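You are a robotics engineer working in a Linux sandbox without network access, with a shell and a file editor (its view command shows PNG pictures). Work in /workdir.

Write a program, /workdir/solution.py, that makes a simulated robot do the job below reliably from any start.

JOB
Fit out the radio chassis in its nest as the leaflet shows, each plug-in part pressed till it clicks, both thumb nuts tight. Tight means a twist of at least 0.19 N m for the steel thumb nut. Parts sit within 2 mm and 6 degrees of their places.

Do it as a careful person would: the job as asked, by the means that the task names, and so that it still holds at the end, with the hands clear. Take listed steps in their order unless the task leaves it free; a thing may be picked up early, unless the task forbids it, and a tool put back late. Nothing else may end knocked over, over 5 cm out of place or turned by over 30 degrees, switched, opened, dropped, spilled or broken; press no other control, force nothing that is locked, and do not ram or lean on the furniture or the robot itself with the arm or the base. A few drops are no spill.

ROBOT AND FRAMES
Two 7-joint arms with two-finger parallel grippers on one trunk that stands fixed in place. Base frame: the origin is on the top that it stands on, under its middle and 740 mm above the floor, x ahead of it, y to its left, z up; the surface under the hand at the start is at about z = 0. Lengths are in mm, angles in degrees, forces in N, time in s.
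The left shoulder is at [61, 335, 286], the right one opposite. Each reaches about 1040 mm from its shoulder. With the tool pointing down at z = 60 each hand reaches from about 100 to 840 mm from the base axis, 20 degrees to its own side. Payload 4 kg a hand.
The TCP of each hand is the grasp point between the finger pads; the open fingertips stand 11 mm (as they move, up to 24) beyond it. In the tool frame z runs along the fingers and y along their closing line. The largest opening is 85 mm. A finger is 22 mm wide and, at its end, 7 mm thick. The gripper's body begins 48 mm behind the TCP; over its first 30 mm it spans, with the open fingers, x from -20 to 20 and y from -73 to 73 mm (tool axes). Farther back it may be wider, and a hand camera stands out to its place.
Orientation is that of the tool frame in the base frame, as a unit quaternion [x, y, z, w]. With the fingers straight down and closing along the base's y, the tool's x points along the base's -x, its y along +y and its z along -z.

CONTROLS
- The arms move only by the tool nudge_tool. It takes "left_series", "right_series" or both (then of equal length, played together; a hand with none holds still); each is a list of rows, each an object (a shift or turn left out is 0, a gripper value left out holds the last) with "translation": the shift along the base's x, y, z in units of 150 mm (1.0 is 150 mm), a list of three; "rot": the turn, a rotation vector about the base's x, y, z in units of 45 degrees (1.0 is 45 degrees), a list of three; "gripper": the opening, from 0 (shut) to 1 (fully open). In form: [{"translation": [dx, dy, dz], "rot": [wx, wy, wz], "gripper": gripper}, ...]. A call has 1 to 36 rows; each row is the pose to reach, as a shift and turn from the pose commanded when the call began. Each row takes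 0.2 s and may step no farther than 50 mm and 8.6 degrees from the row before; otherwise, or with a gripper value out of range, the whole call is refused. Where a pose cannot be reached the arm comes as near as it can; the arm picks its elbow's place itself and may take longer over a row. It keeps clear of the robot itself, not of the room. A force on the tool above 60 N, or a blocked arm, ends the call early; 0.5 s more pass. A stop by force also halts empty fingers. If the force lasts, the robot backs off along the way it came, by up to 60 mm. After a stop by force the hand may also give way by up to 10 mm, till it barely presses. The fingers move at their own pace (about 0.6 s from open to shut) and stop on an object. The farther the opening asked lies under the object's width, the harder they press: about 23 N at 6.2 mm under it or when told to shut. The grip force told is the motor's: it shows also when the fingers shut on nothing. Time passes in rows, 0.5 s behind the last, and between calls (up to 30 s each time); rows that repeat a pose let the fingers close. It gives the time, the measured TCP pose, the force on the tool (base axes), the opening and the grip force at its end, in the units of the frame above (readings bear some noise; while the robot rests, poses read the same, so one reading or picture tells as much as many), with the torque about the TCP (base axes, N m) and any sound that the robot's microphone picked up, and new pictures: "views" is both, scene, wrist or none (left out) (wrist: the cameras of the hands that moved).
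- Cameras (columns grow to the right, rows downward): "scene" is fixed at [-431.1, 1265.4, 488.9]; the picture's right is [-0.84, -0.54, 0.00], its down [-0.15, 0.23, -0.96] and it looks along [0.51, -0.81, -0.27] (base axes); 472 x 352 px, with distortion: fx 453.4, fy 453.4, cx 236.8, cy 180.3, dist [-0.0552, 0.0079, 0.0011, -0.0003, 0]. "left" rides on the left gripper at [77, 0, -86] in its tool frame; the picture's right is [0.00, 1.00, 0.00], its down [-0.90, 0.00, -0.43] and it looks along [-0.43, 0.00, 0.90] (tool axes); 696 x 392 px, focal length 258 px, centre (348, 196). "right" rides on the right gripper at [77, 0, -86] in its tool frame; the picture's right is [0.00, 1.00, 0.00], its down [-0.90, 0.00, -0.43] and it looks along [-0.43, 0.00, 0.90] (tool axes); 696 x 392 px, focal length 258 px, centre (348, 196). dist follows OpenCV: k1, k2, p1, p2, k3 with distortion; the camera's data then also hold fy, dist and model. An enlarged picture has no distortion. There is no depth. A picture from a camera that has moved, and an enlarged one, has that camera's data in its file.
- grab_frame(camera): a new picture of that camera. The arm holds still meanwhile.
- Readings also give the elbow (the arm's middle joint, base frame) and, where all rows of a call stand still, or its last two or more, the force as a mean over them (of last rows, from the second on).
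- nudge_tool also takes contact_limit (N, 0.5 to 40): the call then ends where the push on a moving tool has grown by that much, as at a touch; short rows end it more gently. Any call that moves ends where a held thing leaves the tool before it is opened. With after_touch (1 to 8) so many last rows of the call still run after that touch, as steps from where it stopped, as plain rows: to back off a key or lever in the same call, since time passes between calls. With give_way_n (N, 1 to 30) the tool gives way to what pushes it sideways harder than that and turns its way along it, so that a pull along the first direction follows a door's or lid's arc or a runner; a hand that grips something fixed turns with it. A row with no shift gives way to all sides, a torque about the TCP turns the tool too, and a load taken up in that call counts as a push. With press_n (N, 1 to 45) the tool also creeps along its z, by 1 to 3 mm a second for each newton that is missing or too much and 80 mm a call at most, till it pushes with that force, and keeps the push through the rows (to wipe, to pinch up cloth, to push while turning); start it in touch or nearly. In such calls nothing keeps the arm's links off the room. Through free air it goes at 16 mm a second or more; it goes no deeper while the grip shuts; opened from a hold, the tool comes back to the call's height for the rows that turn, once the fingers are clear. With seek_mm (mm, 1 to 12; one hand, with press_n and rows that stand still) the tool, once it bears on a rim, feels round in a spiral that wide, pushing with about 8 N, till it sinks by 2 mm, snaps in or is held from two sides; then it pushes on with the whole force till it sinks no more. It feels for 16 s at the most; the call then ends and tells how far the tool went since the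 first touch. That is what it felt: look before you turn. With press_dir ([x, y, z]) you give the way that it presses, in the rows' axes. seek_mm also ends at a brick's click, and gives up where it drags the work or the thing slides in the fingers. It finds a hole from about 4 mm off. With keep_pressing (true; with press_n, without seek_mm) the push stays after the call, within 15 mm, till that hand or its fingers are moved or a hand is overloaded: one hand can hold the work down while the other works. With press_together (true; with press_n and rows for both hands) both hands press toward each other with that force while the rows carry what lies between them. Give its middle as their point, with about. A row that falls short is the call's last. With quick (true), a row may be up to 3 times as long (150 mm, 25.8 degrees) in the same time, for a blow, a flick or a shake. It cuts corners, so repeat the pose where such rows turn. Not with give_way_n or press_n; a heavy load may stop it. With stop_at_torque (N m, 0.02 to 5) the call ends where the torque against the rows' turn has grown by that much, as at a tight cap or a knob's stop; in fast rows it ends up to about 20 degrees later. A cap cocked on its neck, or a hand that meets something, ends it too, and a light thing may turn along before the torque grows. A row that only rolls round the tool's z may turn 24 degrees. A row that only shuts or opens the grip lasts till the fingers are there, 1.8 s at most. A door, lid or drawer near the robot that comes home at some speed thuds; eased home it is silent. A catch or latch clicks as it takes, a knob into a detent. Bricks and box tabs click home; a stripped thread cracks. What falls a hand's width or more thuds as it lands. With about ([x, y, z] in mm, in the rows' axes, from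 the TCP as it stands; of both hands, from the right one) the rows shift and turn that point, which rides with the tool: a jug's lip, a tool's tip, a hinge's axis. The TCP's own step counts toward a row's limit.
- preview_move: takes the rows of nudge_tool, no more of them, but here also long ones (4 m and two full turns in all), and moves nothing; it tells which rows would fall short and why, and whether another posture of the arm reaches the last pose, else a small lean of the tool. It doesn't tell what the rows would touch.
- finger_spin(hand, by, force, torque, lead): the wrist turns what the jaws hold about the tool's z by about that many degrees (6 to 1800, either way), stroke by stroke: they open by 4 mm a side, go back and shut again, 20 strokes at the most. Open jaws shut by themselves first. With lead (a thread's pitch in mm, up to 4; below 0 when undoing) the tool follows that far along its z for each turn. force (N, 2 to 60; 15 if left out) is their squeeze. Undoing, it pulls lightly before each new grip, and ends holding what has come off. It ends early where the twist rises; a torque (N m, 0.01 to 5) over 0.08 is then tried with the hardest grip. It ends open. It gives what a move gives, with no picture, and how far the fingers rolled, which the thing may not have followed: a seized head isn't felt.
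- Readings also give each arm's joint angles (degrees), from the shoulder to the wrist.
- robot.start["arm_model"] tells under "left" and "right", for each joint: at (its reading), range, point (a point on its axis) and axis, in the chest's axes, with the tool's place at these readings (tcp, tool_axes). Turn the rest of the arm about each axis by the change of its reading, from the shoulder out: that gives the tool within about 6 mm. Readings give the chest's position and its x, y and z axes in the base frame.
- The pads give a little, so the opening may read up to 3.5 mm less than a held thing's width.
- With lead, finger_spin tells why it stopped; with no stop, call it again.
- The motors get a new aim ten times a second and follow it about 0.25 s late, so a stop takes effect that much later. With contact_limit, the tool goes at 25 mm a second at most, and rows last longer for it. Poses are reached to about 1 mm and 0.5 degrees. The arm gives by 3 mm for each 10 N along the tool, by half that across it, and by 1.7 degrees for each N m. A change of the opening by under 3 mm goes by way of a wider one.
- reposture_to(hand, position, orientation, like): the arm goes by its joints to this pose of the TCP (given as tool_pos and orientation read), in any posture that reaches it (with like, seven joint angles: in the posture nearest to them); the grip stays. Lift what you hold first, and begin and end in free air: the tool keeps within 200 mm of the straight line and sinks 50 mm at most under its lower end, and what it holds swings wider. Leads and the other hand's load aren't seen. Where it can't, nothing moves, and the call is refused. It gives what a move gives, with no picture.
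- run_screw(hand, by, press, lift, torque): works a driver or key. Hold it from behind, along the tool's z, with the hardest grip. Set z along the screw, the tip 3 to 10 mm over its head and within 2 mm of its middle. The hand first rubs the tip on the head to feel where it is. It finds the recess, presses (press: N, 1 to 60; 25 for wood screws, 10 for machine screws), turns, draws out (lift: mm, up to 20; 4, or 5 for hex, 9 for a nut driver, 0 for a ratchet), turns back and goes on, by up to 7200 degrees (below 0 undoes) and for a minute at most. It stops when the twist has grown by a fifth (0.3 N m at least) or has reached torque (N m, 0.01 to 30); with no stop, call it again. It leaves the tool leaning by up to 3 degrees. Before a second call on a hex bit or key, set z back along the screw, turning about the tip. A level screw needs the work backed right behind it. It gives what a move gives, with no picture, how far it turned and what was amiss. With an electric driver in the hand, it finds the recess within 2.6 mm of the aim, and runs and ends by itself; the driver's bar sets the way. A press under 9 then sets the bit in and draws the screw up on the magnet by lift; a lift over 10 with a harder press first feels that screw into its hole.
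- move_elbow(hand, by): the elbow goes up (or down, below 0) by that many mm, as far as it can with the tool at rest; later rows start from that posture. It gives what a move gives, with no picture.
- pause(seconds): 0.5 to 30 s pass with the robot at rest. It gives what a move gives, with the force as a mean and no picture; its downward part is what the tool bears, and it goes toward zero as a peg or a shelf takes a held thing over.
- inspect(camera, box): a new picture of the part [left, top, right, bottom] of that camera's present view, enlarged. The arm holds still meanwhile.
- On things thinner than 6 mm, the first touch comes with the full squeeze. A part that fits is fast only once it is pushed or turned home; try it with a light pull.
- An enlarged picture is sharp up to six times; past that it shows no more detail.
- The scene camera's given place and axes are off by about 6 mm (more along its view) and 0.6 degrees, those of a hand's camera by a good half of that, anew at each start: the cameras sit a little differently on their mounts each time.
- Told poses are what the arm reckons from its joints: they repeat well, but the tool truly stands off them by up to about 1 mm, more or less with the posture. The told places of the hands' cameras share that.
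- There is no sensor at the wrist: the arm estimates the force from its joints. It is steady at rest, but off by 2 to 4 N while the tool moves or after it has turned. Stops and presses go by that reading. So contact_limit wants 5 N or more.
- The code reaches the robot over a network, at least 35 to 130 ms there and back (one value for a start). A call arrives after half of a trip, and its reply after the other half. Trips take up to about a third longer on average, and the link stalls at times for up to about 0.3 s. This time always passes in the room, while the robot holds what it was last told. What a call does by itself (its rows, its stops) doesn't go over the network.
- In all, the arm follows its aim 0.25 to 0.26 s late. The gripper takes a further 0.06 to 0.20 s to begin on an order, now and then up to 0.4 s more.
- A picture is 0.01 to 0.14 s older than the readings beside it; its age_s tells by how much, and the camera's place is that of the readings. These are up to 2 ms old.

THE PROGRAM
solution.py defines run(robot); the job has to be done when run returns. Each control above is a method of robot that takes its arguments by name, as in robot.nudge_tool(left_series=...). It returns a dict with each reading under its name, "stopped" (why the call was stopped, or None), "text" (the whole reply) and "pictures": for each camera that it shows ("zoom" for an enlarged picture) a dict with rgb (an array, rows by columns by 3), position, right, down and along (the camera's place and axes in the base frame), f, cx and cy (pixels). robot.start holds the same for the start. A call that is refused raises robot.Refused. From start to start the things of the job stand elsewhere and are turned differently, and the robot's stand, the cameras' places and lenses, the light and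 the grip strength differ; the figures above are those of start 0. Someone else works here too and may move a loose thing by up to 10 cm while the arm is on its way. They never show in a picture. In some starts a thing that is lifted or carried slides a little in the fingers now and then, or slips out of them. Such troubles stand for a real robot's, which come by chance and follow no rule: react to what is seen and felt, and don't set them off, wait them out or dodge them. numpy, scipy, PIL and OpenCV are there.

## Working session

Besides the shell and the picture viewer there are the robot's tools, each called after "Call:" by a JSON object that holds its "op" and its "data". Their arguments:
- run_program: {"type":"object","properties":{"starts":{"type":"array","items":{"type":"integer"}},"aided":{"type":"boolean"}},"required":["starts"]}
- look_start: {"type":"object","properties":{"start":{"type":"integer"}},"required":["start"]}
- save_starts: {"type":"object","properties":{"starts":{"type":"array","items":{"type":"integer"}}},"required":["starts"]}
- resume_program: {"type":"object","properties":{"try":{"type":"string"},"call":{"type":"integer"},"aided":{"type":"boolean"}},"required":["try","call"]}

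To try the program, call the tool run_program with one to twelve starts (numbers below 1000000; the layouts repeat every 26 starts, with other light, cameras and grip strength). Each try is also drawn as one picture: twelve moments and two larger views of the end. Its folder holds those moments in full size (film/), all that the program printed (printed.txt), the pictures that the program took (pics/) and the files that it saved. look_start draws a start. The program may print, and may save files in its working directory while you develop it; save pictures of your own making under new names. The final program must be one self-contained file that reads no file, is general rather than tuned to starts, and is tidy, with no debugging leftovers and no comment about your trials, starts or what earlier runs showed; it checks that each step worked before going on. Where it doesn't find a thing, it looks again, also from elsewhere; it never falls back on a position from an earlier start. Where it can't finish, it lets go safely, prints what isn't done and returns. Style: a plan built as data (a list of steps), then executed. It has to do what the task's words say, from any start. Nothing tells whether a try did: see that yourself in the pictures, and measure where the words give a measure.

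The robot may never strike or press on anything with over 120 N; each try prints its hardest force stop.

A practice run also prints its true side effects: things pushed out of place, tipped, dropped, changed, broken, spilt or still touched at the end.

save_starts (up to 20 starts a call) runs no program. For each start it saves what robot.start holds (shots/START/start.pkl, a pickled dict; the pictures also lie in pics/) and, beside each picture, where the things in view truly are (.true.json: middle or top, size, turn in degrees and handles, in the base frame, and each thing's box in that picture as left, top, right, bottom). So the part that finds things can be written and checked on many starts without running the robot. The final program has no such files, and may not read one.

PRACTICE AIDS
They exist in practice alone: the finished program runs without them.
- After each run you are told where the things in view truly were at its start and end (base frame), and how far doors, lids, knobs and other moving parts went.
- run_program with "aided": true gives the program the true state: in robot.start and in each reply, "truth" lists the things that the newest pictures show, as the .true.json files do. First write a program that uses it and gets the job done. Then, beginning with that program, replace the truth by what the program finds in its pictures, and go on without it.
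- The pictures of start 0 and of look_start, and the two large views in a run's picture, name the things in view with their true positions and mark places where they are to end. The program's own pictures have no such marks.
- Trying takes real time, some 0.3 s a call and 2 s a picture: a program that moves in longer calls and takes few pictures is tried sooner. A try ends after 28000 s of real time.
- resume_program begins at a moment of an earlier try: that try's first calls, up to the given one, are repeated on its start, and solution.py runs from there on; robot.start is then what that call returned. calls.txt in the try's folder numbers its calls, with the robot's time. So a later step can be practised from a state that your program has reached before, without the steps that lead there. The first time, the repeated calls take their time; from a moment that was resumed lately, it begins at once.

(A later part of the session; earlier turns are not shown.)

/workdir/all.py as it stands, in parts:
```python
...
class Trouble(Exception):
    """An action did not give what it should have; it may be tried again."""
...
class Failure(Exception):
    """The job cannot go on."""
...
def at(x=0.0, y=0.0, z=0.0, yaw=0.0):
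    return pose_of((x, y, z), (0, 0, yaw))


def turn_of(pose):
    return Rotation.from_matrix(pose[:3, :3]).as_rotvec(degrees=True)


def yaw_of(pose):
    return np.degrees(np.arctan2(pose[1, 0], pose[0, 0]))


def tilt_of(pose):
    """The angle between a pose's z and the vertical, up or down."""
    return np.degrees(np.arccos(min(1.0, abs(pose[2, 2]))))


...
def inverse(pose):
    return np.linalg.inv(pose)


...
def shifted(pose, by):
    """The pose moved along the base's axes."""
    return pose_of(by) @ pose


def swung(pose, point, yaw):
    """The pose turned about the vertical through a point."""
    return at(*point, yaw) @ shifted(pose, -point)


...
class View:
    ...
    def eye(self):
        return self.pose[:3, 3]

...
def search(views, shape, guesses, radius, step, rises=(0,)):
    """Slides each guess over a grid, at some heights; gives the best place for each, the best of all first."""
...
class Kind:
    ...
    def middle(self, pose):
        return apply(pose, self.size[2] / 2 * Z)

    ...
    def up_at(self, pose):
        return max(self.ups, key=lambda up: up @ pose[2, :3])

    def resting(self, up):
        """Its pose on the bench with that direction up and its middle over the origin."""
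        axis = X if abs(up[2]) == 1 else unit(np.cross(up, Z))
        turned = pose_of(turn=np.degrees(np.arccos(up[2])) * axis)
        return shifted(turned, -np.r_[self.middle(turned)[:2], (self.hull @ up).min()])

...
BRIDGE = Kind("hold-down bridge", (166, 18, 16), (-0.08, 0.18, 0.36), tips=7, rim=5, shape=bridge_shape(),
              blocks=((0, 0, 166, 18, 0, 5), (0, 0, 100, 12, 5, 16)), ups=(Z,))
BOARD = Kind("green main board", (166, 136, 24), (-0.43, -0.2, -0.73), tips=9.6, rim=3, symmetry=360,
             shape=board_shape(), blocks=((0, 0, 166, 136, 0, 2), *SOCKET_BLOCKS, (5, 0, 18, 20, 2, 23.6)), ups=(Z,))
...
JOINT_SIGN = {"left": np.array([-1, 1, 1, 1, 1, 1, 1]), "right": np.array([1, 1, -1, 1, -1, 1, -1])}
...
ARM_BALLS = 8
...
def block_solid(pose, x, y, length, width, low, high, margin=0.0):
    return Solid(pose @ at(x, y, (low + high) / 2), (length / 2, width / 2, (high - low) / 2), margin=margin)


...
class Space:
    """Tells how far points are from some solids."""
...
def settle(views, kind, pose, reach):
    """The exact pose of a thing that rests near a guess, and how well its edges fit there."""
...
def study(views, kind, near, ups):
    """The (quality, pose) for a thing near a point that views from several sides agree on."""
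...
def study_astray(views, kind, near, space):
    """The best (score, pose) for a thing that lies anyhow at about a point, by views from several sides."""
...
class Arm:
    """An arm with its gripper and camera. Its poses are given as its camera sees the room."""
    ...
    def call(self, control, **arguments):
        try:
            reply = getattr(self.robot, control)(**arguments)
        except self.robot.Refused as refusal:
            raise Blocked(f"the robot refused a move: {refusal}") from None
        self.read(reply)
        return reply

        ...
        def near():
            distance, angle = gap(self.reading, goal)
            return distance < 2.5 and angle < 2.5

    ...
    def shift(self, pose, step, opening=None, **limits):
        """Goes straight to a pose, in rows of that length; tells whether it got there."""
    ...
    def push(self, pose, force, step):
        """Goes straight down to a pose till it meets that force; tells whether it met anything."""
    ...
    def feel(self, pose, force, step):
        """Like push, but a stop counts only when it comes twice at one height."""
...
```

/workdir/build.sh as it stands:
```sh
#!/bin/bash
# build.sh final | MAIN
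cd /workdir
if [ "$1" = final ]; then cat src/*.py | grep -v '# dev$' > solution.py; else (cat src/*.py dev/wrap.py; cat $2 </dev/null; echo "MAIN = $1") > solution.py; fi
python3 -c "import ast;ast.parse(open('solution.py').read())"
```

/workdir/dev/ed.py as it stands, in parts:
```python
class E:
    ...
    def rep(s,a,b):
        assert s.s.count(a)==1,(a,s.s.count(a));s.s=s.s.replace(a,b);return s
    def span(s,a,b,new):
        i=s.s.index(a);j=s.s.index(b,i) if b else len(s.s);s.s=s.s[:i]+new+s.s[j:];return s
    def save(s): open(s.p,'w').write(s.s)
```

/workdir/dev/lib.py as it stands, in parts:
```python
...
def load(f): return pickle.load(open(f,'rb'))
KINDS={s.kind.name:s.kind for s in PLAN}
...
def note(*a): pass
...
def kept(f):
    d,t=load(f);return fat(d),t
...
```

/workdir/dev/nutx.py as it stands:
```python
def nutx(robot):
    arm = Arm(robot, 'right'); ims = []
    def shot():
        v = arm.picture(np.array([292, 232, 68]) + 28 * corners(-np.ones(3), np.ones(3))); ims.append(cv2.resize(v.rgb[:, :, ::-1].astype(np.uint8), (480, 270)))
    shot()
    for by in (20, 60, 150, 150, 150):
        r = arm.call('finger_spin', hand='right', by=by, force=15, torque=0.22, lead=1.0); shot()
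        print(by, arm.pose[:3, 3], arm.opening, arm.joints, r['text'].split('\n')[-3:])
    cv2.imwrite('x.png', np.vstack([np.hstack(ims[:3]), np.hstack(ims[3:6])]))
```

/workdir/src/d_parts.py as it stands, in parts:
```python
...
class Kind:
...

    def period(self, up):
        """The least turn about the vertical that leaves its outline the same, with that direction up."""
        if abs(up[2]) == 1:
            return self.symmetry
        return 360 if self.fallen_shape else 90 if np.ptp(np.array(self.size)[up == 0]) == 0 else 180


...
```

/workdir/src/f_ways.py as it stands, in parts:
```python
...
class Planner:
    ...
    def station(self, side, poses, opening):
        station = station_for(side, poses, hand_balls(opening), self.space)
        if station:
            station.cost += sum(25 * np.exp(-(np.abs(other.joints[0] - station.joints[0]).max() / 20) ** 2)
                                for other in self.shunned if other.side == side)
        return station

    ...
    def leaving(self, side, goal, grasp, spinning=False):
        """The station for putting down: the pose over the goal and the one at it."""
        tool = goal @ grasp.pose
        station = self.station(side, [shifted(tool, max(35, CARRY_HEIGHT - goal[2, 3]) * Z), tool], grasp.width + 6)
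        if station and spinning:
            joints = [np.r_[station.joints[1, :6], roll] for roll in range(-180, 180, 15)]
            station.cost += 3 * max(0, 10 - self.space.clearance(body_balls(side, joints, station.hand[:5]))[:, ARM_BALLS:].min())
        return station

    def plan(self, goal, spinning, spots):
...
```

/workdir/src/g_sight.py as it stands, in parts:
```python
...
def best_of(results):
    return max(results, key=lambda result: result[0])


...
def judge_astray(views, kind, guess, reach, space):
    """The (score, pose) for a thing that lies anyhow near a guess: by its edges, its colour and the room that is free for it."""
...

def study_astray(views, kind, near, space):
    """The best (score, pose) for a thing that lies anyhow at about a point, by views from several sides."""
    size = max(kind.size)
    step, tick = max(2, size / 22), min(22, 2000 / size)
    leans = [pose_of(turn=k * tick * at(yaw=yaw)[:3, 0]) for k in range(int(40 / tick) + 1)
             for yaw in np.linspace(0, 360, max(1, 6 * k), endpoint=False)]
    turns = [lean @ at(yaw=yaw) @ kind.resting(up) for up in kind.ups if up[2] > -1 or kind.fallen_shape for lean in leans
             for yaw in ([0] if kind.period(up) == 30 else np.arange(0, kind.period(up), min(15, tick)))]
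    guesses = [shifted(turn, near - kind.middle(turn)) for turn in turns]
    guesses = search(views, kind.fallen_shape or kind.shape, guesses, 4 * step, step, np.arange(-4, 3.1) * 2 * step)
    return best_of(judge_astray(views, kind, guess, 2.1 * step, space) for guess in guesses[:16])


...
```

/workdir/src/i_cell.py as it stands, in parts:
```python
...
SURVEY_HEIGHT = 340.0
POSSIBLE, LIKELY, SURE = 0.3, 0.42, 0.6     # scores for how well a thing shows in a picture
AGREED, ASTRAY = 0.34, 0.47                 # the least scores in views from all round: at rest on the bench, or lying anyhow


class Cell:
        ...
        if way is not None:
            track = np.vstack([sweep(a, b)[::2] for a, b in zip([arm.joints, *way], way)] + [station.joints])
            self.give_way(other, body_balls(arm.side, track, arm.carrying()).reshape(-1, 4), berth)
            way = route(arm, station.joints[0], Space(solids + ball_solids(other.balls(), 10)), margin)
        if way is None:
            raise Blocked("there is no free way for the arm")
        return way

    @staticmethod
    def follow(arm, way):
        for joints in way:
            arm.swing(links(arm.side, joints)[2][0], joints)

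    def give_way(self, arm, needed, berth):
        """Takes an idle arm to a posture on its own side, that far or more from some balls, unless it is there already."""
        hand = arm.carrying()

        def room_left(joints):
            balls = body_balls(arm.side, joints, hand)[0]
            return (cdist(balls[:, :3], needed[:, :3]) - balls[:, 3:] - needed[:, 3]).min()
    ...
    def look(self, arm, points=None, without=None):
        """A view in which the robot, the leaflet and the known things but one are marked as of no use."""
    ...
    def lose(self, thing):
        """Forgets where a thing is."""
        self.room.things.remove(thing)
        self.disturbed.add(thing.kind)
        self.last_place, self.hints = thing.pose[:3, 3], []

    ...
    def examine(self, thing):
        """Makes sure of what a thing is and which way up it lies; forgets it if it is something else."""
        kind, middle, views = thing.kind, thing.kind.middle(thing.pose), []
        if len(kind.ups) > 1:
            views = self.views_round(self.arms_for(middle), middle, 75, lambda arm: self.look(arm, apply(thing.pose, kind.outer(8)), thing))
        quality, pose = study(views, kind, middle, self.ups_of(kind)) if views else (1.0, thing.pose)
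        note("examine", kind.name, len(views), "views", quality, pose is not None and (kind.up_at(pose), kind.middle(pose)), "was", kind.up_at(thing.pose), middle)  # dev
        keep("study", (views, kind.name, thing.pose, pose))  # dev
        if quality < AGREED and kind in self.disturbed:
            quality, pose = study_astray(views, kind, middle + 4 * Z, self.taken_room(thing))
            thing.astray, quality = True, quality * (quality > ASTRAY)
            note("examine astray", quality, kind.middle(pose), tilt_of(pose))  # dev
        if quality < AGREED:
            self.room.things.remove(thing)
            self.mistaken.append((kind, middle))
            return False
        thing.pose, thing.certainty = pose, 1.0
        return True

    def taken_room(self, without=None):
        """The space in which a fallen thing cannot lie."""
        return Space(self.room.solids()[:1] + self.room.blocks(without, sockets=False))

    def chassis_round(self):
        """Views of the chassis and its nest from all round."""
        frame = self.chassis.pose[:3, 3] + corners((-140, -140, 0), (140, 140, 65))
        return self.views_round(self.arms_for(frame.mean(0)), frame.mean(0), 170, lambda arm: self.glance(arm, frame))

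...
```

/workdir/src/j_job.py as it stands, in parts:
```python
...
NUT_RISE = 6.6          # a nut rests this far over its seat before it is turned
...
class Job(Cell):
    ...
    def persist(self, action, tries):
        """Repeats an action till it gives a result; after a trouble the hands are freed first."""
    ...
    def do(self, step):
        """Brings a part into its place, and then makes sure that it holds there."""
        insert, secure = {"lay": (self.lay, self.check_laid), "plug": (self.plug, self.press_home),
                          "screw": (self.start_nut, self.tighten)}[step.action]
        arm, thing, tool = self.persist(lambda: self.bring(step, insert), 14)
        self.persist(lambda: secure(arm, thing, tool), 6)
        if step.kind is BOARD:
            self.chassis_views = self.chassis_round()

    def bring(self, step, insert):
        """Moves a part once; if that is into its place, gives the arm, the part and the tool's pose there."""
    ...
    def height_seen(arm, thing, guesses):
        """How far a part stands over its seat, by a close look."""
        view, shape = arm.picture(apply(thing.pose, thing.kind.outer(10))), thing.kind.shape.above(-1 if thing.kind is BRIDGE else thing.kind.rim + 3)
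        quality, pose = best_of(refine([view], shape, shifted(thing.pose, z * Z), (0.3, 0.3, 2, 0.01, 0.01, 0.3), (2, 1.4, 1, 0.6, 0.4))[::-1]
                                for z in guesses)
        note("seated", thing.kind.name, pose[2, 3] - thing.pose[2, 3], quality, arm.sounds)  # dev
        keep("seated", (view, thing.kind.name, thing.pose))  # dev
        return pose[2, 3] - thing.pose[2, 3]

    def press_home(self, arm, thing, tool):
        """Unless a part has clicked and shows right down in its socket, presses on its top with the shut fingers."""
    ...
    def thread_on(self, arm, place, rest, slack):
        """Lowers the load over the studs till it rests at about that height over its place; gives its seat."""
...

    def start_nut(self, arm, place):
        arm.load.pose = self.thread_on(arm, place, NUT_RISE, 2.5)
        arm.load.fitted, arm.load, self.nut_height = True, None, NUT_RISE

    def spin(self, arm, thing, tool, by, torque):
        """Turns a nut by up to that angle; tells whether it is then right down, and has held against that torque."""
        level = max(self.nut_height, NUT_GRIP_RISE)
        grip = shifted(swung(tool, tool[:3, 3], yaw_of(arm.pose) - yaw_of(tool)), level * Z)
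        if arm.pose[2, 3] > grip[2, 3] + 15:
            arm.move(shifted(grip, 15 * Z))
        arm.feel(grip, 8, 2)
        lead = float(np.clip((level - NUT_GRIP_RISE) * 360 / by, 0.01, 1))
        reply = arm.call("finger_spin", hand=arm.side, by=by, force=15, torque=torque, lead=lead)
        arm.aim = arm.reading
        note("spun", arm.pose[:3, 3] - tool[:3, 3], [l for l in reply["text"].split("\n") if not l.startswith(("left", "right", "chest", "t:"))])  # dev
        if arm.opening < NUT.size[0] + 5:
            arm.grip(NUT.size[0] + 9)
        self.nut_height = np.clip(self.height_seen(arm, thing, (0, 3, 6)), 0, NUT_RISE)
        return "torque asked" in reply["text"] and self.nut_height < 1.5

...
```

Call:
{"op": "resume_program", "data": {"try": "033_start215", "call": 392}}

```text
start 215: the program ran to its end; ended at 794 s after 11 calls; force stops 0; side effects: none; picture: runs/034_start215/film.png
truly, at the start (base frame, mm): green main board middle [364.0, 358.0, 22.0], turned -7.0 degrees; white spacer middle [445.0, 462.0, 16.0], turned -33.0 degrees; white spacer middle [392.0, 643.0, 16.0], turned -116.0 degrees; hold-down bridge middle [358.0, 14.0, 8.0], turned 4.0 degrees; brown power connector middle [200.0, 554.0, 12.0], turned -69.0 degrees; grey speaker connector middle [132.0, 488.0, 12.0], turned 153.0 degrees; yellow phone connector middle [161.0, 345.0, 12.0], turned -160.0 degrees; silver tuner middle [451.0, -320.0, 15.0], turned -43.0 degrees; blue wireless module middle [328.0, -335.0, 15.0], turned 37.0 degrees; black heat sink middle [433.0, -128.0, 13.0], turned -78.0 degrees; gold shield can middle [342.0, -101.0, 8.0], turned -34.0 degrees; orange relay middle [462.0, -47.0, 11.0], turned 12.0 degrees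; orange relay middle [384.0, -275.0, 11.0], turned 50.0 degrees; red blade fuse middle [121.0, -86.0, 10.0], turned 47.0 degrees; green blade fuse middle [288.0, -194.0, 10.0], turned 114.0 degrees; steel thumb nut middle [191.0, -50.0, 9.0], turned 22.0 degrees
truly, at the end (base frame, mm): green main board middle [292.0, 160.0, 32.0], turned -90.0 degrees; white spacer middle [292.0, 232.0, 38.0], turned -70.0 degrees; white spacer middle [292.0, 88.0, 38.0], turned 154.0 degrees; hold-down bridge middle [292.0, 161.0, 61.0], turned 90.0 degrees; brown power connector middle [342.0, 206.0, 34.0], turned -90.0 degrees; grey speaker connector middle [342.0, 158.0, 34.0], turned -90.0 degrees; silver tuner middle [292.0, 194.0, 37.0], turned 90.0 degrees; blue wireless module middle [292.0, 123.0, 37.0], turned 90.0 degrees; black heat sink middle [245.0, 216.0, 35.0], turned -90.0 degrees; gold shield can middle [245.0, 174.0, 30.0], turned -90.0 degrees; orange relay middle [245.0, 144.0, 33.0], turned 90.0 degrees; orange relay middle [245.0, 120.0, 33.0], turned 90.0 degrees; steel thumb nut middle [292.0, 232.0, 71.0], turned 10.0 degrees; leaflet middle [616.0, 273.0, 133.0], turned -89.0 degrees
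20 [292.51 231.38  97.79] 38.0 [67.8 50.8  0.8 66.5 -0.8 62.3  3.8] ['chest axes: [[1.0, 0.0, 0.0], [0.0, 1.0, 0.0], [0.0, 0.0, 1.0]]', 'fingers rolled: 20.0', 'strokes: 1']
60 [292.34 231.67  97.72] 38.0 [ 72.5  50.9  10.5  66.9  -9.1  62.6 -51.3] ['chest axes: [[1.0, 0.0, 0.0], [0.0, 1.0, 0.0], [0.0, 0.0, 1.0]]', 'fingers rolled: 60.0', 'strokes: 1']
150 [292.49 231.85  97.59] 38.0 [ 74.5  51.4  15.2  66.4 -13.5  63.8 -78.7] ['chest axes: [[1.0, 0.0, 0.0], [0.0, 1.0, 0.0], [0.0, 0.0, 1.0]]', 'fingers rolled: 150.0', 'strokes: 3']
150 [292.49 231.67  97.26] 38.0 [  77.3   51.6   20.7   67.3  -17.9   63.7 -105.9] ['chest axes: [[1.0, 0.0, 0.0], [0.0, 1.0, 0.0], [0.0, 0.0, 1.0]]', 'fingers rolled: 150.0', 'strokes: 3']
150 [292.61 231.71  96.7 ] 38.0 [  79.1   52.2   24.6   67.2  -21.2   64.6 -133.9] ['chest axes: [[1.0, 0.0, 0.0], [0.0, 1.0, 0.0], [0.0, 0.0, 1.0]]', 'fingers rolled: 150.0', 'strokes: 2']
robot time 794.2 real 59 cpu 1 MB 98
```

```bash
cd /workdir/runs/034_start215; ls; cat log.txt | cut -c1-260
```

```text
calls.txt
film
film.png
log.txt
pics
printed.txt
solution.py
x.png
[737 #2]       r finge {'by': 20, 'force': 15, 'torque': 0.22, 'lead': 1.0} -> [291.9, 231.1, 97.8] w 38.0 F [1.7, 1.1, 0.7] [68 51  1 66 -1 62  4]  fingers rolled: 20.0 strokes: 1
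[743 #4]       r finge {'by': 60, 'force': 15, 'torque': 0.22, 'lead': 1.0} -> [291.8, 231.3, 97.7] w 38.0 F [1.6, 2.7, 1.1] [ 72  51  10  67  -9  63 -51]  fingers rolled: 60.0 strokes: 1
[760 #6]       r finge {'by': 150, 'force': 15, 'torque': 0.22, 'lead': 1.0} -> [292.0, 231.4, 97.6] w 38.0 F [1.1, 0.5, -0.5] [ 74  51  15  66 -14  64 -79]  fingers rolled: 150.0 strokes: 3
[778 #8]       r finge {'by': 150, 'force': 15, 'torque': 0.22, 'lead': 1.0} -> [292.0, 231.2, 97.3] w 38.0 F [1.0, 0.2, 0.5] [  77   52   21   67  -18   64 -106]  fingers rolled: 150.0 strokes: 3
[794 #10]       r finge {'by': 150, 'force': 15, 'torque': 0.22, 'lead': 1.0} -> [292.1, 231.2, 96.7] w 38.0 F [0.5, 0.3, 0.4] [  79   52   25   67  -21   65 -134]  fingers rolled: 150.0 strokes: 2
```

View /workdir/runs/034_start215/x.png

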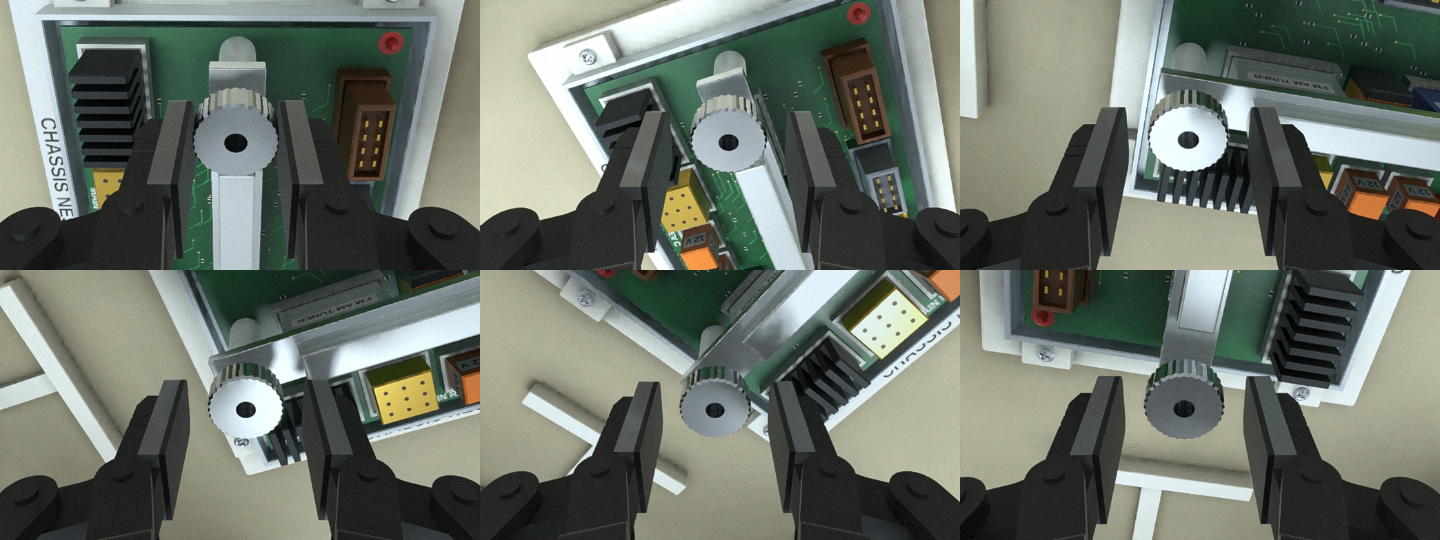

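```bash
cd /workdir; sed -i 's/for by in (20, 60, 150, 150, 150):/for by in (205, 10, 10, 10, 10):/' dev/nutx.py; ./build.sh nutx dev/nutx.py
```

```text
(no output)
```

Call:
{"op": "resume_program", "data": {"try": "033_start215", "call": 392}}

```text
start 215: the program ran to its end; ended at 751 s after 11 calls; force stops 0; side effects: none; picture: runs/035_start215/film.png
truly, at the start (base frame, mm): green main board middle [364.0, 358.0, 22.0], turned -7.0 degrees; white spacer middle [445.0, 462.0, 16.0], turned -33.0 degrees; white spacer middle [392.0, 643.0, 16.0], turned -116.0 degrees; hold-down bridge middle [358.0, 14.0, 8.0], turned 4.0 degrees; brown power connector middle [200.0, 554.0, 12.0], turned -69.0 degrees; grey speaker connector middle [132.0, 488.0, 12.0], turned 153.0 degrees; yellow phone connector middle [161.0, 345.0, 12.0], turned -160.0 degrees; silver tuner middle [451.0, -320.0, 15.0], turned -43.0 degrees; blue wireless module middle [328.0, -335.0, 15.0], turned 37.0 degrees; black heat sink middle [433.0, -128.0, 13.0], turned -78.0 degrees; gold shield can middle [342.0, -101.0, 8.0], turned -34.0 degrees; orange relay middle [462.0, -47.0, 11.0], turned 12.0 degrees; orange relay middle [384.0, -275.0, 11.0], turned 50.0 degrees; red blade fuse middle [121.0, -86.0, 10.0], turned 47.0 degrees; green blade fuse middle [288.0, -194.0, 10.0], turned 114.0 degrees; steel thumb nut middle [191.0, -50.0, 9.0], turned 22.0 degrees
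truly, at the end (base frame, mm): green main board middle [292.0, 160.0, 32.0], turned -90.0 degrees; white spacer middle [293.0, 232.0, 38.0], turned -70.0 degrees; hold-down bridge middle [292.0, 161.0, 61.0], turned 90.0 degrees; brown power connector middle [342.0, 206.0, 34.0], turned -90.0 degrees; grey speaker connector middle [342.0, 158.0, 34.0], turned -90.0 degrees; yellow phone connector middle [342.0, 114.0, 34.0], turned 90.0 degrees; silver tuner middle [292.0, 194.0, 37.0], turned 90.0 degrees; blue wireless module middle [292.0, 123.0, 37.0], turned 90.0 degrees; black heat sink middle [245.0, 216.0, 35.0], turned -90.0 degrees; gold shield can middle [245.0, 174.0, 30.0], turned -89.0 degrees; orange relay middle [245.0, 144.0, 33.0], turned 90.0 degrees; steel thumb nut middle [277.0, 226.0, 32.0], turned -37.0 degrees; leaflet middle [616.0, 273.0, 133.0], turned -89.0 degrees
205 [291.23 231.36 100.98] 38.0 [  84.2   53.9   36.1   67.3  -30.9   67.9 -162.8] ['chest axes: [[1.0, 0.0, 0.0], [0.0, 1.0, 0.0], [0.0, 0.0, 1.0]]', 'fingers rolled: 205.0', 'strokes: 2']
10 [291.23 231.4  100.9 ] 0.0 [  84.2   53.9   36.1   67.3  -30.9   67.9 -162.8] ['fingers rolled: 0.0', 'strokes: 0', 'stopped: the jaws are shut, and hold nothing']
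10 [291.22 231.42 100.91] 0.0 [  84.2   53.9   36.1   67.3  -30.9   67.9 -162.8] ['fingers rolled: 0.0', 'strokes: 0', 'stopped: the jaws are shut, and hold nothing']
10 [291.22 231.43 100.92] 0.0 [  84.2   53.9   36.1   67.3  -30.9   67.9 -162.8] ['fingers rolled: 0.0', 'strokes: 0', 'stopped: the jaws are shut, and hold nothing']
10 [291.22 231.44 100.92] 0.0 [  84.2   53.9   36.1   67.3  -30.9   67.9 -162.8] ['fingers rolled: 0.0', 'strokes: 0', 'stopped: the jaws are shut, and hold nothing']
robot time 750.9 real 21 cpu 1 MB 99
```

```bash
cd /workdir; cat > dev/nutx.py <<'E'
def nutx(robot):
    arm = Arm(robot, 'right')
    def tell(what):
        r = arm.call('pause', seconds=0.5); print(what, arm.reading[:3, 3], arm.opening, arm.joints, r['right_contact_force'], r['right_ft_torque'], arm.stopped)
    tell('start')
    arm.push(shifted(arm.commanded, -5 * Z), 5, 1); tell('down')
    base = arm.commanded
    for turn in (30, 60, 120):
        arm.shift(shifted(swung(base, base[:3, 3], -turn), -1.5 * Z), 25); tell(('turn', turn))
        low = arm.commanded
        print('met', arm.push(shifted(low, 4.5 * Z), 6, 1)); tell('pull')
        arm.shift(low, 25); tell('back')
    r = arm.call('finger_spin', hand='right', by=720, force=15, torque=0.22, lead=1.0); tell('spun'); print(r['text'].split('\n')[-3:])
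E
./build.sh nutx dev/nutx.py
```

```text
(no output)
```

Call:
{"op": "resume_program", "data": {"try": "033_start215", "call": 392}}

```text
start 215: the program ran to its end; ended at 821 s after 24 calls; force stops 0; side effects: none; picture: runs/036_start215/film.png
truly, at the start (base frame, mm): green main board middle [364.0, 358.0, 22.0], turned -7.0 degrees; white spacer middle [445.0, 462.0, 16.0], turned -33.0 degrees; white spacer middle [392.0, 643.0, 16.0], turned -116.0 degrees; hold-down bridge middle [358.0, 14.0, 8.0], turned 4.0 degrees; brown power connector middle [200.0, 554.0, 12.0], turned -69.0 degrees; grey speaker connector middle [132.0, 488.0, 12.0], turned 153.0 degrees; yellow phone connector middle [161.0, 345.0, 12.0], turned -160.0 degrees; silver tuner middle [451.0, -320.0, 15.0], turned -43.0 degrees; blue wireless module middle [328.0, -335.0, 15.0], turned 37.0 degrees; black heat sink middle [433.0, -128.0, 13.0], turned -78.0 degrees; gold shield can middle [342.0, -101.0, 8.0], turned -34.0 degrees; orange relay middle [462.0, -47.0, 11.0], turned 12.0 degrees; orange relay middle [384.0, -275.0, 11.0], turned 50.0 degrees; red blade fuse middle [121.0, -86.0, 10.0], turned 47.0 degrees; green blade fuse middle [288.0, -194.0, 10.0], turned 114.0 degrees; steel thumb nut middle [191.0, -50.0, 9.0], turned 22.0 degrees
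truly, at the end (base frame, mm): green main board middle [292.0, 160.0, 32.0], turned -90.0 degrees; white spacer middle [292.0, 232.0, 38.0], turned -70.0 degrees; white spacer middle [292.0, 88.0, 38.0], turned 154.0 degrees; hold-down bridge middle [292.0, 161.0, 61.0], turned 90.0 degrees; brown power connector middle [342.0, 206.0, 34.0], turned -90.0 degrees; grey speaker connector middle [342.0, 158.0, 34.0], turned -90.0 degrees; yellow phone connector middle [342.0, 114.0, 34.0], turned 90.0 degrees; silver tuner middle [292.0, 194.0, 37.0], turned 90.0 degrees; blue wireless module middle [292.0, 123.0, 37.0], turned 90.0 degrees; black heat sink middle [245.0, 216.0, 35.0], turned -90.0 degrees; gold shield can middle [245.0, 174.0, 30.0], turned -90.0 degrees; orange relay middle [245.0, 144.0, 33.0], turned 90.0 degrees; orange relay middle [245.0, 120.0, 33.0], turned 90.0 degrees; red blade fuse middle [236.0, 93.0, 31.0], turned 90.0 degrees; green blade fuse middle [262.0, 93.0, 31.0], turned 90.0 degrees; steel thumb nut middle [292.0, 232.0, 70.0], turned 63.0 degrees
start [291.9 231.5  95.7] 24.8 [66.5 51.2 -2.  66.3  1.6 62.3 21.9] [0.3, 0.7, -3.1] [-0.03, 0.02, 0.03] None
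down [291.9 231.5  95.7] 24.8 [66.4 51.2 -2.  66.3  1.7 62.3 21.9] [0.4, 0.2, 0.3] [-0.05, 0.03, -0.02] None
('turn', 30) [291.8 231.5  95.6] 24.8 [69.8 51.   4.9 66.5 -4.2 62.4 -4.2] [1.1, 0.5, 3.6] [-0.07, 0.29, -0.16] None
met True
pull [291.8 231.5  95.6] 24.8 [69.8 51.   4.8 66.5 -4.2 62.4 -4.2] [-0.2, -0.4, -0.2] [-0.04, 0.1, 0.01] None
back [291.8 231.5  95.6] 24.8 [69.8 51.   4.8 66.5 -4.2 62.4 -4.2] [-0.3, -0.5, 3.0] [-0.11, 0.13, 0.03] None
('turn', 60) [291.8 231.5  95.5] 24.8 [ 73.1  51.2  11.7  66.6 -10.   62.9 -30.3] [-0.5, -0.3, 3.4] [-0.05, -0.03, 0.35] None
met True
pull [291.8 231.5  95.5] 24.8 [ 73.1  51.2  11.7  66.6 -10.   62.9 -30.2] [-0.2, 0.1, 0.7] [-0.05, -0.02, -0.03] None
back [291.8 231.5  95.5] 24.8 [ 73.1  51.2  11.6  66.6  -9.9  62.9 -30.2] [-0.6, 0.1, 3.4] [-0.17, -0.04, -0.05] None
('turn', 120) [291.9 231.6  95.3] 24.8 [ 79.4  52.7  25.2  66.5 -21.5  65.3 -83.3] [0.8, -1.1, 2.2] [-0.11, 0.15, -0.21] None
met True
pull [291.9 231.5  95.3] 24.8 [ 79.3  52.7  25.1  66.5 -21.4  65.3 -83.3] [0.9, 2.2, -5.0] [0.11, -0.06, -0.07] None
back [291.9 231.5  95.3] 24.8 [ 79.3  52.7  25.1  66.5 -21.4  65.3 -83.3] [-0.2, -0.4, 2.4] [0.06, 0.02, -0.13] None
spun [291.8 231.8  93.2] 38.0 [ 74.3  51.9  14.   66.  -11.6  63.7 -89.3] [-1.3, 1.6, 0.5] [-0.27, -0.13, -0.04] None
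['chest axes: [[1.0, 0.0, 0.0], [0.0, 1.0, 0.0], [0.0, 0.0, 1.0]]', 'fingers rolled: 720.0', 'strokes: 6']
robot time 821.1 real 67 cpu 1 MB 85
```

```bash
cd /workdir; cp -r src /tmp/src_before_nut; python3 - <<'E'
import sys; sys.path.insert(0,'dev')
from ed import E
E('src/j_job.py').rep('''        arm, thing, tool = self.persist(lambda: self.bring(step, insert), 14)
        self.persist(lambda: secure(arm, thing, tool), 6)
        if step.kind is BOARD:
            self.chassis_views = self.chassis_round()
''','''        for _ in range(3):
            arm, thing, tool = self.persist(lambda: self.bring(step, insert), 14)
            self.persist(lambda: thing not in self.room.things or secure(arm, thing, tool), 6)
            if thing in self.room.things:
                break
        else:
            raise Failure(f"the {step.kind.name} does not stay in its place")
        if step.kind is BOARD:
            self.chassis_views = self.chassis_round()
''').rep('''    @staticmethod
    def height_seen(arm, thing, guesses):
        """How far a part stands over its seat, by a close look."""
''','''    def height_seen(self, arm, thing, guesses):
        """How far a part stands over its seat, by a close look; it counts as lost if it does not show there."""
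''').rep('''        return pose[2, 3] - thing.pose[2, 3]

    def press_home''','''        if quality < POSSIBLE:
            self.lose(thing)
            raise Trouble(f"the {thing.kind.name} is not in its place")
        return pose[2, 3] - thing.pose[2, 3]

    def press_home''').span('    def start_nut(','    def spin(','''    def start_nut(self, arm, place):
        """Turns a nut onto its thread, bearing down on it, till it holds against a light pull."""
        seat = self.thread_on(arm, place, NUT_RISE, 2.5)
        for _ in range(3):
            arm.shift(shifted(swung(arm.commanded, seat[:3, 3], -50), -1.5 * Z), 25)
            caught = arm.push(shifted(arm.commanded, 5 * Z), 6, 1)
            note("nut caught", caught, (arm.pose @ arm.held)[2, 3] - seat[2, 3], arm.joints[6])  # dev
            if caught:
                arm.load.pose, arm.load.fitted, arm.load, self.nut_height = seat, True, None, NUT_RISE
                return
            arm.feel(shifted(arm.commanded, -8 * Z), 7, 1.5)
        raise Trouble("the thumb nut does not catch its thread")

''').save()
E('src/f_ways.py').rep('''[:, ARM_BALLS:].min())
        return station''','''[:, ARM_BALLS:].min())
            station.cost += 0.2 * max(0, JOINT_SIGN[side][6] * station.joints[1, 6] - 50)
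        return station''').rep('''"""The station for putting down: the pose over the goal and the one at it."""''','''"""The station for putting down: the pose over the goal and the one at it, with room to turn a nut if need be."""''').save()
E('src/i_cell.py').rep('''        if len(kind.ups) > 1:
            views = self.views_round''','''        if kind is not BOARD:
            views = self.views_round''').rep('''        if quality < AGREED and kind in self.disturbed:
            quality, pose = study_astray(views, kind, middle + 4 * Z, self.taken_room(thing))
            thing.astray, quality = True, quality * (quality > ASTRAY)
            note("examine astray", quality, kind.middle(pose), tilt_of(pose))  # dev
''','''        if quality < SURE and kind in self.disturbed:
            score, leaning = study_astray(views, kind, middle + 4 * Z, self.taken_room(thing))
            note("examine astray", score, kind.middle(leaning), tilt_of(leaning))  # dev
            if score > max(ASTRAY, quality + ASTRAY - AGREED):
                thing.astray, quality, pose = True, score, leaning
''').save()
E
cat runs/0[23]*/log.txt | grep -E "\] seated steel" | awk '{print $7}' | sort -n | sed -n 40,48p; cat > dev/b2.py <<'E'
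from lib import *
# the raised bridge, from the hover views of one try taken together
fs=sorted(glob.glob('/workdir/runs/033_start214/*hover.pkl'));V=[]
for f in fs:
    (v,name,a,b),t=kept(f)
    if name==BRIDGE.name and np.linalg.norm(b[:2,3]-[303,-283])<8: V.append((f[-13:],v,b))
print([x[0] for x in V])
for sel in ([0,1],[1,2],[2,3],[4,5]):
    views=[V[i][1] for i in sel]; mid=BRIDGE.middle(V[sel[0]][2]); t=time.time()
    q,p=study(views,BRIDGE,mid,(Z,)); sp=Space([block_solid(np.eye(4),0,0,4000,4000,-100,0)])
    s,p2=study_astray(views,BRIDGE,mid+4*Z,sp); print(sel,round(q,2),'astray',round(s,2),BRIDGE.middle(p2),turn_of(p2@inverse(at(yaw=yaw_of(p2)))),round(time.time()-t,1))
E
cd dev; python3 b2.py
```

```text
-0.28626197882175575
-0.2851926512647154
-0.27593997590246744
-0.27075357717771453
-0.2676659119376694
-0.2637129562053886
-0.25160793222020317
-0.24484001064796246
-0.24444581781487074
['057_hover.pkl', '061_hover.pkl', '065_hover.pkl', '069_hover.pkl', '074_hover.pkl', '079_hover.pkl', '083_hover.pkl', '087_hover.pkl', '091_hover.pkl']
[0, 1] 0.61 astray 0.82 [ 304.54 -283.22   15.58] [ 5.83 -0.9   0.14] 14.1
[1, 2] 0.48 astray 0.03 [ 288.32 -302.91  -12.2 ] [ 20.84 -15.18   0.59] 17.3
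[2, 3] 0.46 astray 0.75 [ 304.27 -283.36   15.46] [ 6.14 -0.38  0.16] 18.4
[4, 5] 0.51 astray 0.0 [ 307.6  -291.62  -46.02] [ 3.38 34.59 -5.43] 18.0
```

```bash
cd /workdir; python3 - <<'E'
import sys; sys.path.insert(0,'dev')
from ed import E
E('src/g_sight.py').rep('''def study_astray(views, kind, near, space):
    """The best (score, pose) for a thing that lies anyhow at about a point, by views from several sides."""''','''def study_astray(views, kind, near, space, hunches=()):
    """The best (score, pose) for a thing that lies anyhow at about a point, by views from several sides; hunches are poses to try too."""''').rep('''    guesses = search(views, kind.fallen_shape or kind.shape, guesses, 4 * step, step, np.arange(-4, 3.1) * 2 * step)
    return best_of(judge_astray(views, kind, guess, 2.1 * step, space) for guess in guesses[:16])''','''    rises = [rise for rise in np.arange(-4, 3.1) * 2 * step if near[2] + rise > -step]
    guesses = search(views, kind.fallen_shape or kind.shape, guesses, 4 * step, step, rises)
    return best_of(judge_astray(views, kind, guess, 2.1 * step, space) for guess in [*hunches, *guesses[:16]])''').save()
E('src/i_cell.py').rep('''        if quality < SURE and kind in self.disturbed:
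            score, leaning = study_astray(views, kind, middle + 4 * Z, self.taken_room(thing))
''','''        if quality < CLEAR and kind in self.disturbed:
            raised = [shifted(thing.pose, z * Z) for z in (4, 8, 12)]
            score, leaning = study_astray(views, kind, middle + 4 * Z, self.taken_room(thing), raised)
''').rep('''POSSIBLE, LIKELY, SURE = 0.3, 0.42, 0.6     # scores for how well a thing shows in a picture
AGREED, ASTRAY = 0.34, 0.47                 # the least scores in views from all round: at rest on the bench, or lying anyhow
''','''POSSIBLE, LIKELY, SURE, CLEAR = 0.3, 0.42, 0.6, 0.7     # scores for how well a thing shows in pictures
AGREED, ASTRAY = 0.34, 0.47     # the least scores in views from all round: at rest on the bench, or lying anyhow
''').save()
E
cd dev; sed -i 's/mid+4\*Z,sp)/mid+4*Z,sp,[shifted(V[sel[0]][2],z*Z) for z in (4,8,12)])/' b2.py; python3 b2.py; cat ../runs/0[23]*/log.txt | grep -E "\] seated steel" | awk '{print $8}' | sort -n | sed -n 40,46p; cat ../runs/03*/log.txt ../runs/02[5-9]*/log.txt | grep -E "\] examine .* views" | sed -E 's/.*examine //; s/ \(\(.*//' | awk '{q=$NF; n=$(NF-2); $NF="";$(NF-1)="";$(NF-2)=""; if(n>0) print $0, n, substr(q,1,4)}' | sort | awk '{k=$1" "$2" "$3; a[k]=a[k]" "$NF} END{for(k in a) print k, a[k]}' | cut -c1-250
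```

```text
['057_hover.pkl', '061_hover.pkl', '065_hover.pkl', '069_hover.pkl', '074_hover.pkl', '079_hover.pkl', '083_hover.pkl', '087_hover.pkl', '091_hover.pkl']
[0, 1] 0.61 astray 0.82 [ 304.54 -283.22   15.58] [ 5.83 -0.91  0.14] 11.2
[1, 2] 0.48 astray 0.62 [ 304.66 -283.24   16.87] [ 6.09 -1.66  0.14] 10.9
[2, 3] 0.46 astray 0.76 [ 304.24 -283.35   15.47] [ 6.35 -0.17  0.18] 8.1
[4, 5] 0.51 astray 0.68 [ 304.68 -283.48   15.45] [8.42 1.92 0.29] 9.1
0.1826628178255224
0.18439233948779551
0.19334792820655633
0.46882243863168693
0.49290245609962335
0.4942492149059045
0.5111507890878743
red blade fuse  0.64 0.65 0.65 0.67 0.67 0.67 0.68 0.70 0.71 0.72 0.73 0.73
black heat sink  0.51 0.41 0.42 0.42 0.42 0.43 0.43 0.43 0.43 0.44 0.44 0.45 0.45 0.45 0.46 0.47 0.47 0.47 0.48 0.48 0.50 0.50 0.50 0.51 0.51 0.51 0.51 0.52 0.52 0.53 0.53 0.53 0.53 0.53 0.54 0.54 0.55 0.55 0.56 0.56 0.57 0.57
gold shield can  0.25 0.25 0.49 0.53 0.53 0.56 0.57 0.57 0.58 0.59 0.59 0.60 0.60 0.61 0.61 0.62 0.63 0.63 0.67 0.67 0.67 0.67 0.69
grey speaker connector  0.22 0.24 0.27 0.47 0.47 0.48 0.48 0.51 0.52 0.53 0.57 0.58 0.60 0.61 0.61 0.62 0.66 0.68 0.68 0.70 0.71 0.72
silver tuner 2  0.58
orange relay 4  0.50 0.51 0.52 0.55 0.58 0.69 0.72 0.76
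green blade fuse  0.60 0.62 0.71 0.73
yellow phone connector  0.55 0.55 0.57 0.57 0.58 0.61 0.61 0.61 0.62 0.63 0.64 0.64 0.65 0.70 0.71 0.75 0.80
silver tuner 4  0.40 0.43 0.47 0.47 0.48 0.49 0.53 0.55 0.55 0.56 0.58 0.62 0.64 0.68
steel thumb nut  0.68 0.24 0.27 0.45 0.47 0.48 0.51 0.52 0.52 0.54 0.54 0.55 0.55 0.56 0.57 0.59 0.63 0.63 0.63 0.65 0.65 0.66 0.66 0.68 0.69 0.70 0.71 0.71 0.72 0.73 0.74
blue wireless module  0.56 0.63 0.65 0.67
white spacer 4  0.19 0.20 0.54 0.56 0.58 0.58 0.64 0.75 0.83 0.86
brown power connector  0.27 0.39 0.41 0.43 0.44 0.45 0.45 0.46 0.47 0.48 0.49 0.50 0.51 0.51 0.52 0.53 0.54 0.55 0.55 0.55 0.57 0.57 0.57 0.57 0.59 0.60 0.60 0.64 0.68 0.69 0.71 0.73 0.73 0.74
```

```bash
cd /workdir/dev; cat > b3.py <<'E'
from lib import *
fs=sorted(glob.glob('/workdir/runs/03[0-3]*/*study.pkl'))[int(sys.argv[1])::int(sys.argv[2])]
sp=Space([block_solid(np.eye(4),0,0,4000,4000,-100,0)]);t0=time.time()
for f in fs:
    (views,name,a,b),t=kept(f);k=KINDS[name]
    if not views or b is None or time.time()-t0>200: continue
    q=settle(views,k,b,2)[1]
    s,p=study_astray(views,k,k.middle(a)+4*Z,sp,[shifted(a,z*Z) for z in (4,8,12)])
    up=k.up_at(p);print(f[-30:-10],name[:12],round(q,2),round(s,2),'raise',round(k.middle(p)[2]-k.middle(k.resting(up))[2],1),'lean',round(np.degrees(np.arccos(min(1,up@p[2,:3])))),'<<<' if s>max(.47,q+.13) else '',flush=True)
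E
export OMP_NUM_THREADS=1 OPENBLAS_NUM_THREADS=1; (python3 b3.py 0 6 > /tmp/b3a & python3 b3.py 3 6 > /tmp/b3b; wait); cat /tmp/b3a /tmp/b3b
```

```text
uns/030_start160/033 grey speaker 0.49 0.68 raise -1.0 lean 0 <<<
uns/030_start164/036 grey speaker 0.69 0.74 raise -0.4 lean 0 
uns/030_start166/051 silver tuner 0.68 0.78 raise -0.2 lean 0 
uns/030_start170/052 black heat s 0.44 0.53 raise -0.2 lean 0 
uns/030_start176/090 steel thumb  0.66 0.73 raise 0.3 lean 1 
uns/030_start181/044 black heat s 0.47 0.7 raise 0.0 lean 0 <<<
uns/031_start186/034 brown power  0.57 0.71 raise -0.5 lean 0 <<<
uns/031_start188/031 brown power  0.72 0.81 raise -0.6 lean 0 
uns/031_start189/033 yellow phone 0.59 0.82 raise -0.7 lean 0 <<<
uns/031_start190/035 grey speaker 0.61 0.69 raise -0.4 lean 0 
uns/030_start161/046 black heat s 0.52 0.51 raise 6.5 lean 0 
uns/030_start165/044 gold shield  0.68 0.78 raise -0.6 lean 0 
uns/030_start168/041 gold shield  0.61 0.73 raise -0.3 lean 0 
uns/030_start176/060 black heat s 0.5 0.66 raise 0.2 lean 0 <<<
uns/030_start177/047 black heat s 0.53 0.7 raise 0.2 lean 0 <<<
uns/031_start183/031 silver tuner 0.49 0.75 raise -0.9 lean 1 <<<
uns/031_start186/050 black heat s 0.44 0.65 raise 0.5 lean 0 <<<
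uns/031_start188/044 brown power  0.61 0.77 raise -0.8 lean 0 <<<
```

```bash
cd /workdir; python3 - <<'E'
import sys; sys.path.insert(0,'dev')
from ed import E
E('src/i_cell.py').rep('''            if score > max(ASTRAY, quality + ASTRAY - AGREED):
''','''            if score > max(ASTRAY, quality + 0.1) and (quality < AGREED or kind.propped(leaning)):
''').save()
E('src/d_parts.py').rep('''    def period(self, up):''','''    def propped(self, pose):
        """Whether it lies higher at that pose than it would on the bench alone."""
        return self.middle(pose)[2] > self.middle(self.resting(self.up_at(pose)))[2] + 2.5

    def period(self, up):''').save()
E
sed -n '/def examine/,/def taken_room/p' src/i_cell.py; cat dev/drop_recover.py | head -60; sed -n 1,75p dev/blind.py
```

```text
    def examine(self, thing):
        """Makes sure of what a thing is and which way up it lies; forgets it if it is something else."""
        kind, middle, views = thing.kind, thing.kind.middle(thing.pose), []
        if kind is not BOARD:
            views = self.views_round(self.arms_for(middle), middle, 75, lambda arm: self.look(arm, apply(thing.pose, kind.outer(8)), thing))
        quality, pose = study(views, kind, middle, self.ups_of(kind)) if views else (1.0, thing.pose)
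        note("examine", kind.name, len(views), "views", quality, pose is not None and (kind.up_at(pose), kind.middle(pose)), "was", kind.up_at(thing.pose), middle)  # dev
        keep("study", (views, kind.name, thing.pose, pose))  # dev
        if quality < CLEAR and kind in self.disturbed:
            raised = [shifted(thing.pose, z * Z) for z in (4, 8, 12)]
            score, leaning = study_astray(views, kind, middle + 4 * Z, self.taken_room(thing), raised)
            note("examine astray", score, kind.middle(leaning), tilt_of(leaning))  # dev
            if score > max(ASTRAY, quality + 0.1) and (quality < AGREED or kind.propped(leaning)):
                thing.astray, quality, pose = True, score, leaning
        if quality < AGREED:
            self.room.things.remove(thing)
            self.mistaken.append((kind, middle))
            return False
        thing.pose, thing.certainty = pose, 1.0
        return True

    def taken_room(self, without=None):
import os
CAP = 6000
def let_slip(job, step, rng):
    """dev: take the part and let it fall over the chassis"""
    goal = job.chassis.pose @ at(*step.place)
    transfer = cheapest(job.planner(t).plan(goal, step.action == "screw", job.free_spots(t)) for t in job.locate(step.kind))
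    if not transfer.final: return False
    with job.working_at(transfer.take) as arm: job.take(arm, transfer)
    job.travel(transfer.leave)
    spot = apply(job.chassis.pose, np.r_[rng.uniform([-90, -75], [90, 75]) * (0.3 if step.kind.size[0] > 100 else 1), 0])
    if rng.random() < 0.35: spot = arm.pose[:3, 3] + rng.normal(0, 6, 3)
    v = at(yaw=rng.uniform(0, 360))[:3, 0] * rng.uniform(0, 10)
    space = Space(job.room.uprights())
    if space.distance(np.array([spot * [1, 1, 0] + z * Z for z in (100, 200, 300)])).min() < 110: spot, v = arm.pose[:3, 3], 0.3 * v
    arm.shift(shifted(arm.commanded, (spot - arm.commanded[:3, 3]) * [1, 1, 0] - 2 * v), 25)
    rows = [{"translation": (v * k / 150).tolist()} for k in (1, 2, 3, 4, 4, 4)]
    rows[1]["gripper"] = (arm.opening + 10) / 85
    arm.call("nudge_tool", **{arm.side + "_series": rows}); arm.rest(); arm.aim = arm.reading
    arm.grip(0); job.free_hands(); arm.picture()
    note("DROPPED", step.kind.name, job.last_place, [(t['centre'], apply(inverse(job.chassis.pose), t['centre']).round()) for t in TRUTH[0] if t['name'] == step.kind.name])
    return True

def drop_recover(robot):
    index = int(re.search(r'start(\d+)', os.getcwd()).group(1))
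    rng = np.random.default_rng(index)
    job = Job(robot); job.persist(job.prepare, 3); good = bad = 0
    for k, step in enumerate(PLAN):
        dropped = False
        if (k + index) % 4 == 0:
            try: dropped = let_slip(job, step, rng)
            except (Trouble, Failure) as e: note('skip', e); job.free_hands()
        try:
            job.do(step); good += dropped
            if dropped: note('RECOVERED', step.kind.name)
        except Failure as e:
            note('FAILED', step.kind.name, e); print('failed', step.title, e); bad += 1; job.free_hands()
            if k == 0 or k > 11 or bad > 1: break
    print('recovered', good, 'failed', bad)
"""The mock with true sight, to test planning. blind.py ROOM... ; env FALL=1 lays parts down."""
import sys,os
exec(open('/workdir/dev/mock.py').read().split("if __name__=='__main__'")[0])
M=[None]
def survey(s,kinds,around=None,spread=0):
    for t in M[0].things:
        if not any(getattr(u,'real',None) is t for u in s.room.things) and (t.kind is CHASSIS or s.room.things):
            u=Thing(t.kind,t.pose.copy());u.real=t;s.room.things.append(u)
            if t.kind is CHASSIS: break
    s.room.bench,s.room.leaflet=M[0].B,M[0].L;s.seen_bare[:]=True
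    return True
Cell.survey=survey;Cell.examine=lambda s,t:True
def calibrate(s,arm,ch): arm.chassis=ch.pose
Cell.calibrate=calibrate;Cell.glance=lambda *a:None
class V:
    def hide(s,*a): pass
Cell.look=lambda *a,**k:V();Arm.picture=lambda *a:V()
find_again=lambda v,k,p:(1,p);filled=lambda *a:1;refine=lambda v,s,p,*a:(p,1);keep=lambda *a:None
Job.height_seen=staticmethod(lambda arm,t,g:(t.real.pose-t.pose)[2,3])
def floor(s,th):
    p=(inverse(s.ch)@th.pose)[:3,3]
    for st in PLAN:
        if st.kind is th.kind and np.hypot(*(p-st.place)[:2])<1.2: return st.place[2]+(6.6 if st.kind is NUT else 0)
    return th.pose[2,3]-apply(th.pose,th.kind.hull)[:,2].min()
Mock.floor=floor
nudge=Mock.nudge_tool
def nudge_tool(s,**k):
    h='left' if 'left_series' in k else 'right';r=nudge(s,**k)
    if k[h+'_series'][0].get('gripper')==0:
        T=s.T[h];th=min(s.things[1:],key=lambda t:np.linalg.norm(apply(t.pose,np.r_[t.kind.blocks[-1][:2],np.mean(t.kind.blocks[-1][4:])])-apply(T,15*Z)))
        x,y,l,w,lo,hi=th.kind.blocks[-1];s.w[h]=w if th.kind.round else np.ptp(apply(inverse(T)@th.pose,corners((x-l/2,y-w/2,lo),(x+l/2,y+w/2,hi)))[:,1]);s.held[h]=th,inverse(T)@th.pose;r=s.reply()
    return r
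Mock.nudge_tool=nudge_tool
_ex=explore
def explore(n,f):
    t=time.time();r=_ex(n,f);note('EXPLORE',n[0].round(),n[1].round(),r is not None,round(time.time()-t,1));return r
for a in sys.argv[1:]:
    d=f'/tmp/blind_{a}';os.system(f'rm -rf {d}; mkdir -p {d}')
    r=pickle.load(open(glob.glob(f'/workdir/runs/{a}/*room.pkl')[0],'rb'));r=r if len(r)>2 else r[0];m=M[0]=Mock(int(a.split('start')[1])%26,r[2]);m.B,m.L=r[0],r[1]
    if os.environ.get('FALL'):
        rng=np.random.default_rng(int(os.environ['FALL']))
        for t in m.things[1:]:
            if len(t.kind.ups)>1:
                up=t.kind.ups[rng.integers(1,len(t.kind.ups))];t.pose=at(*t.pose[:2,3],0,rng.uniform(0,360))@t.kind.resting(up)
    CAP=1e9;os.chdir(d);print('==',a);run(m);m.report()
```

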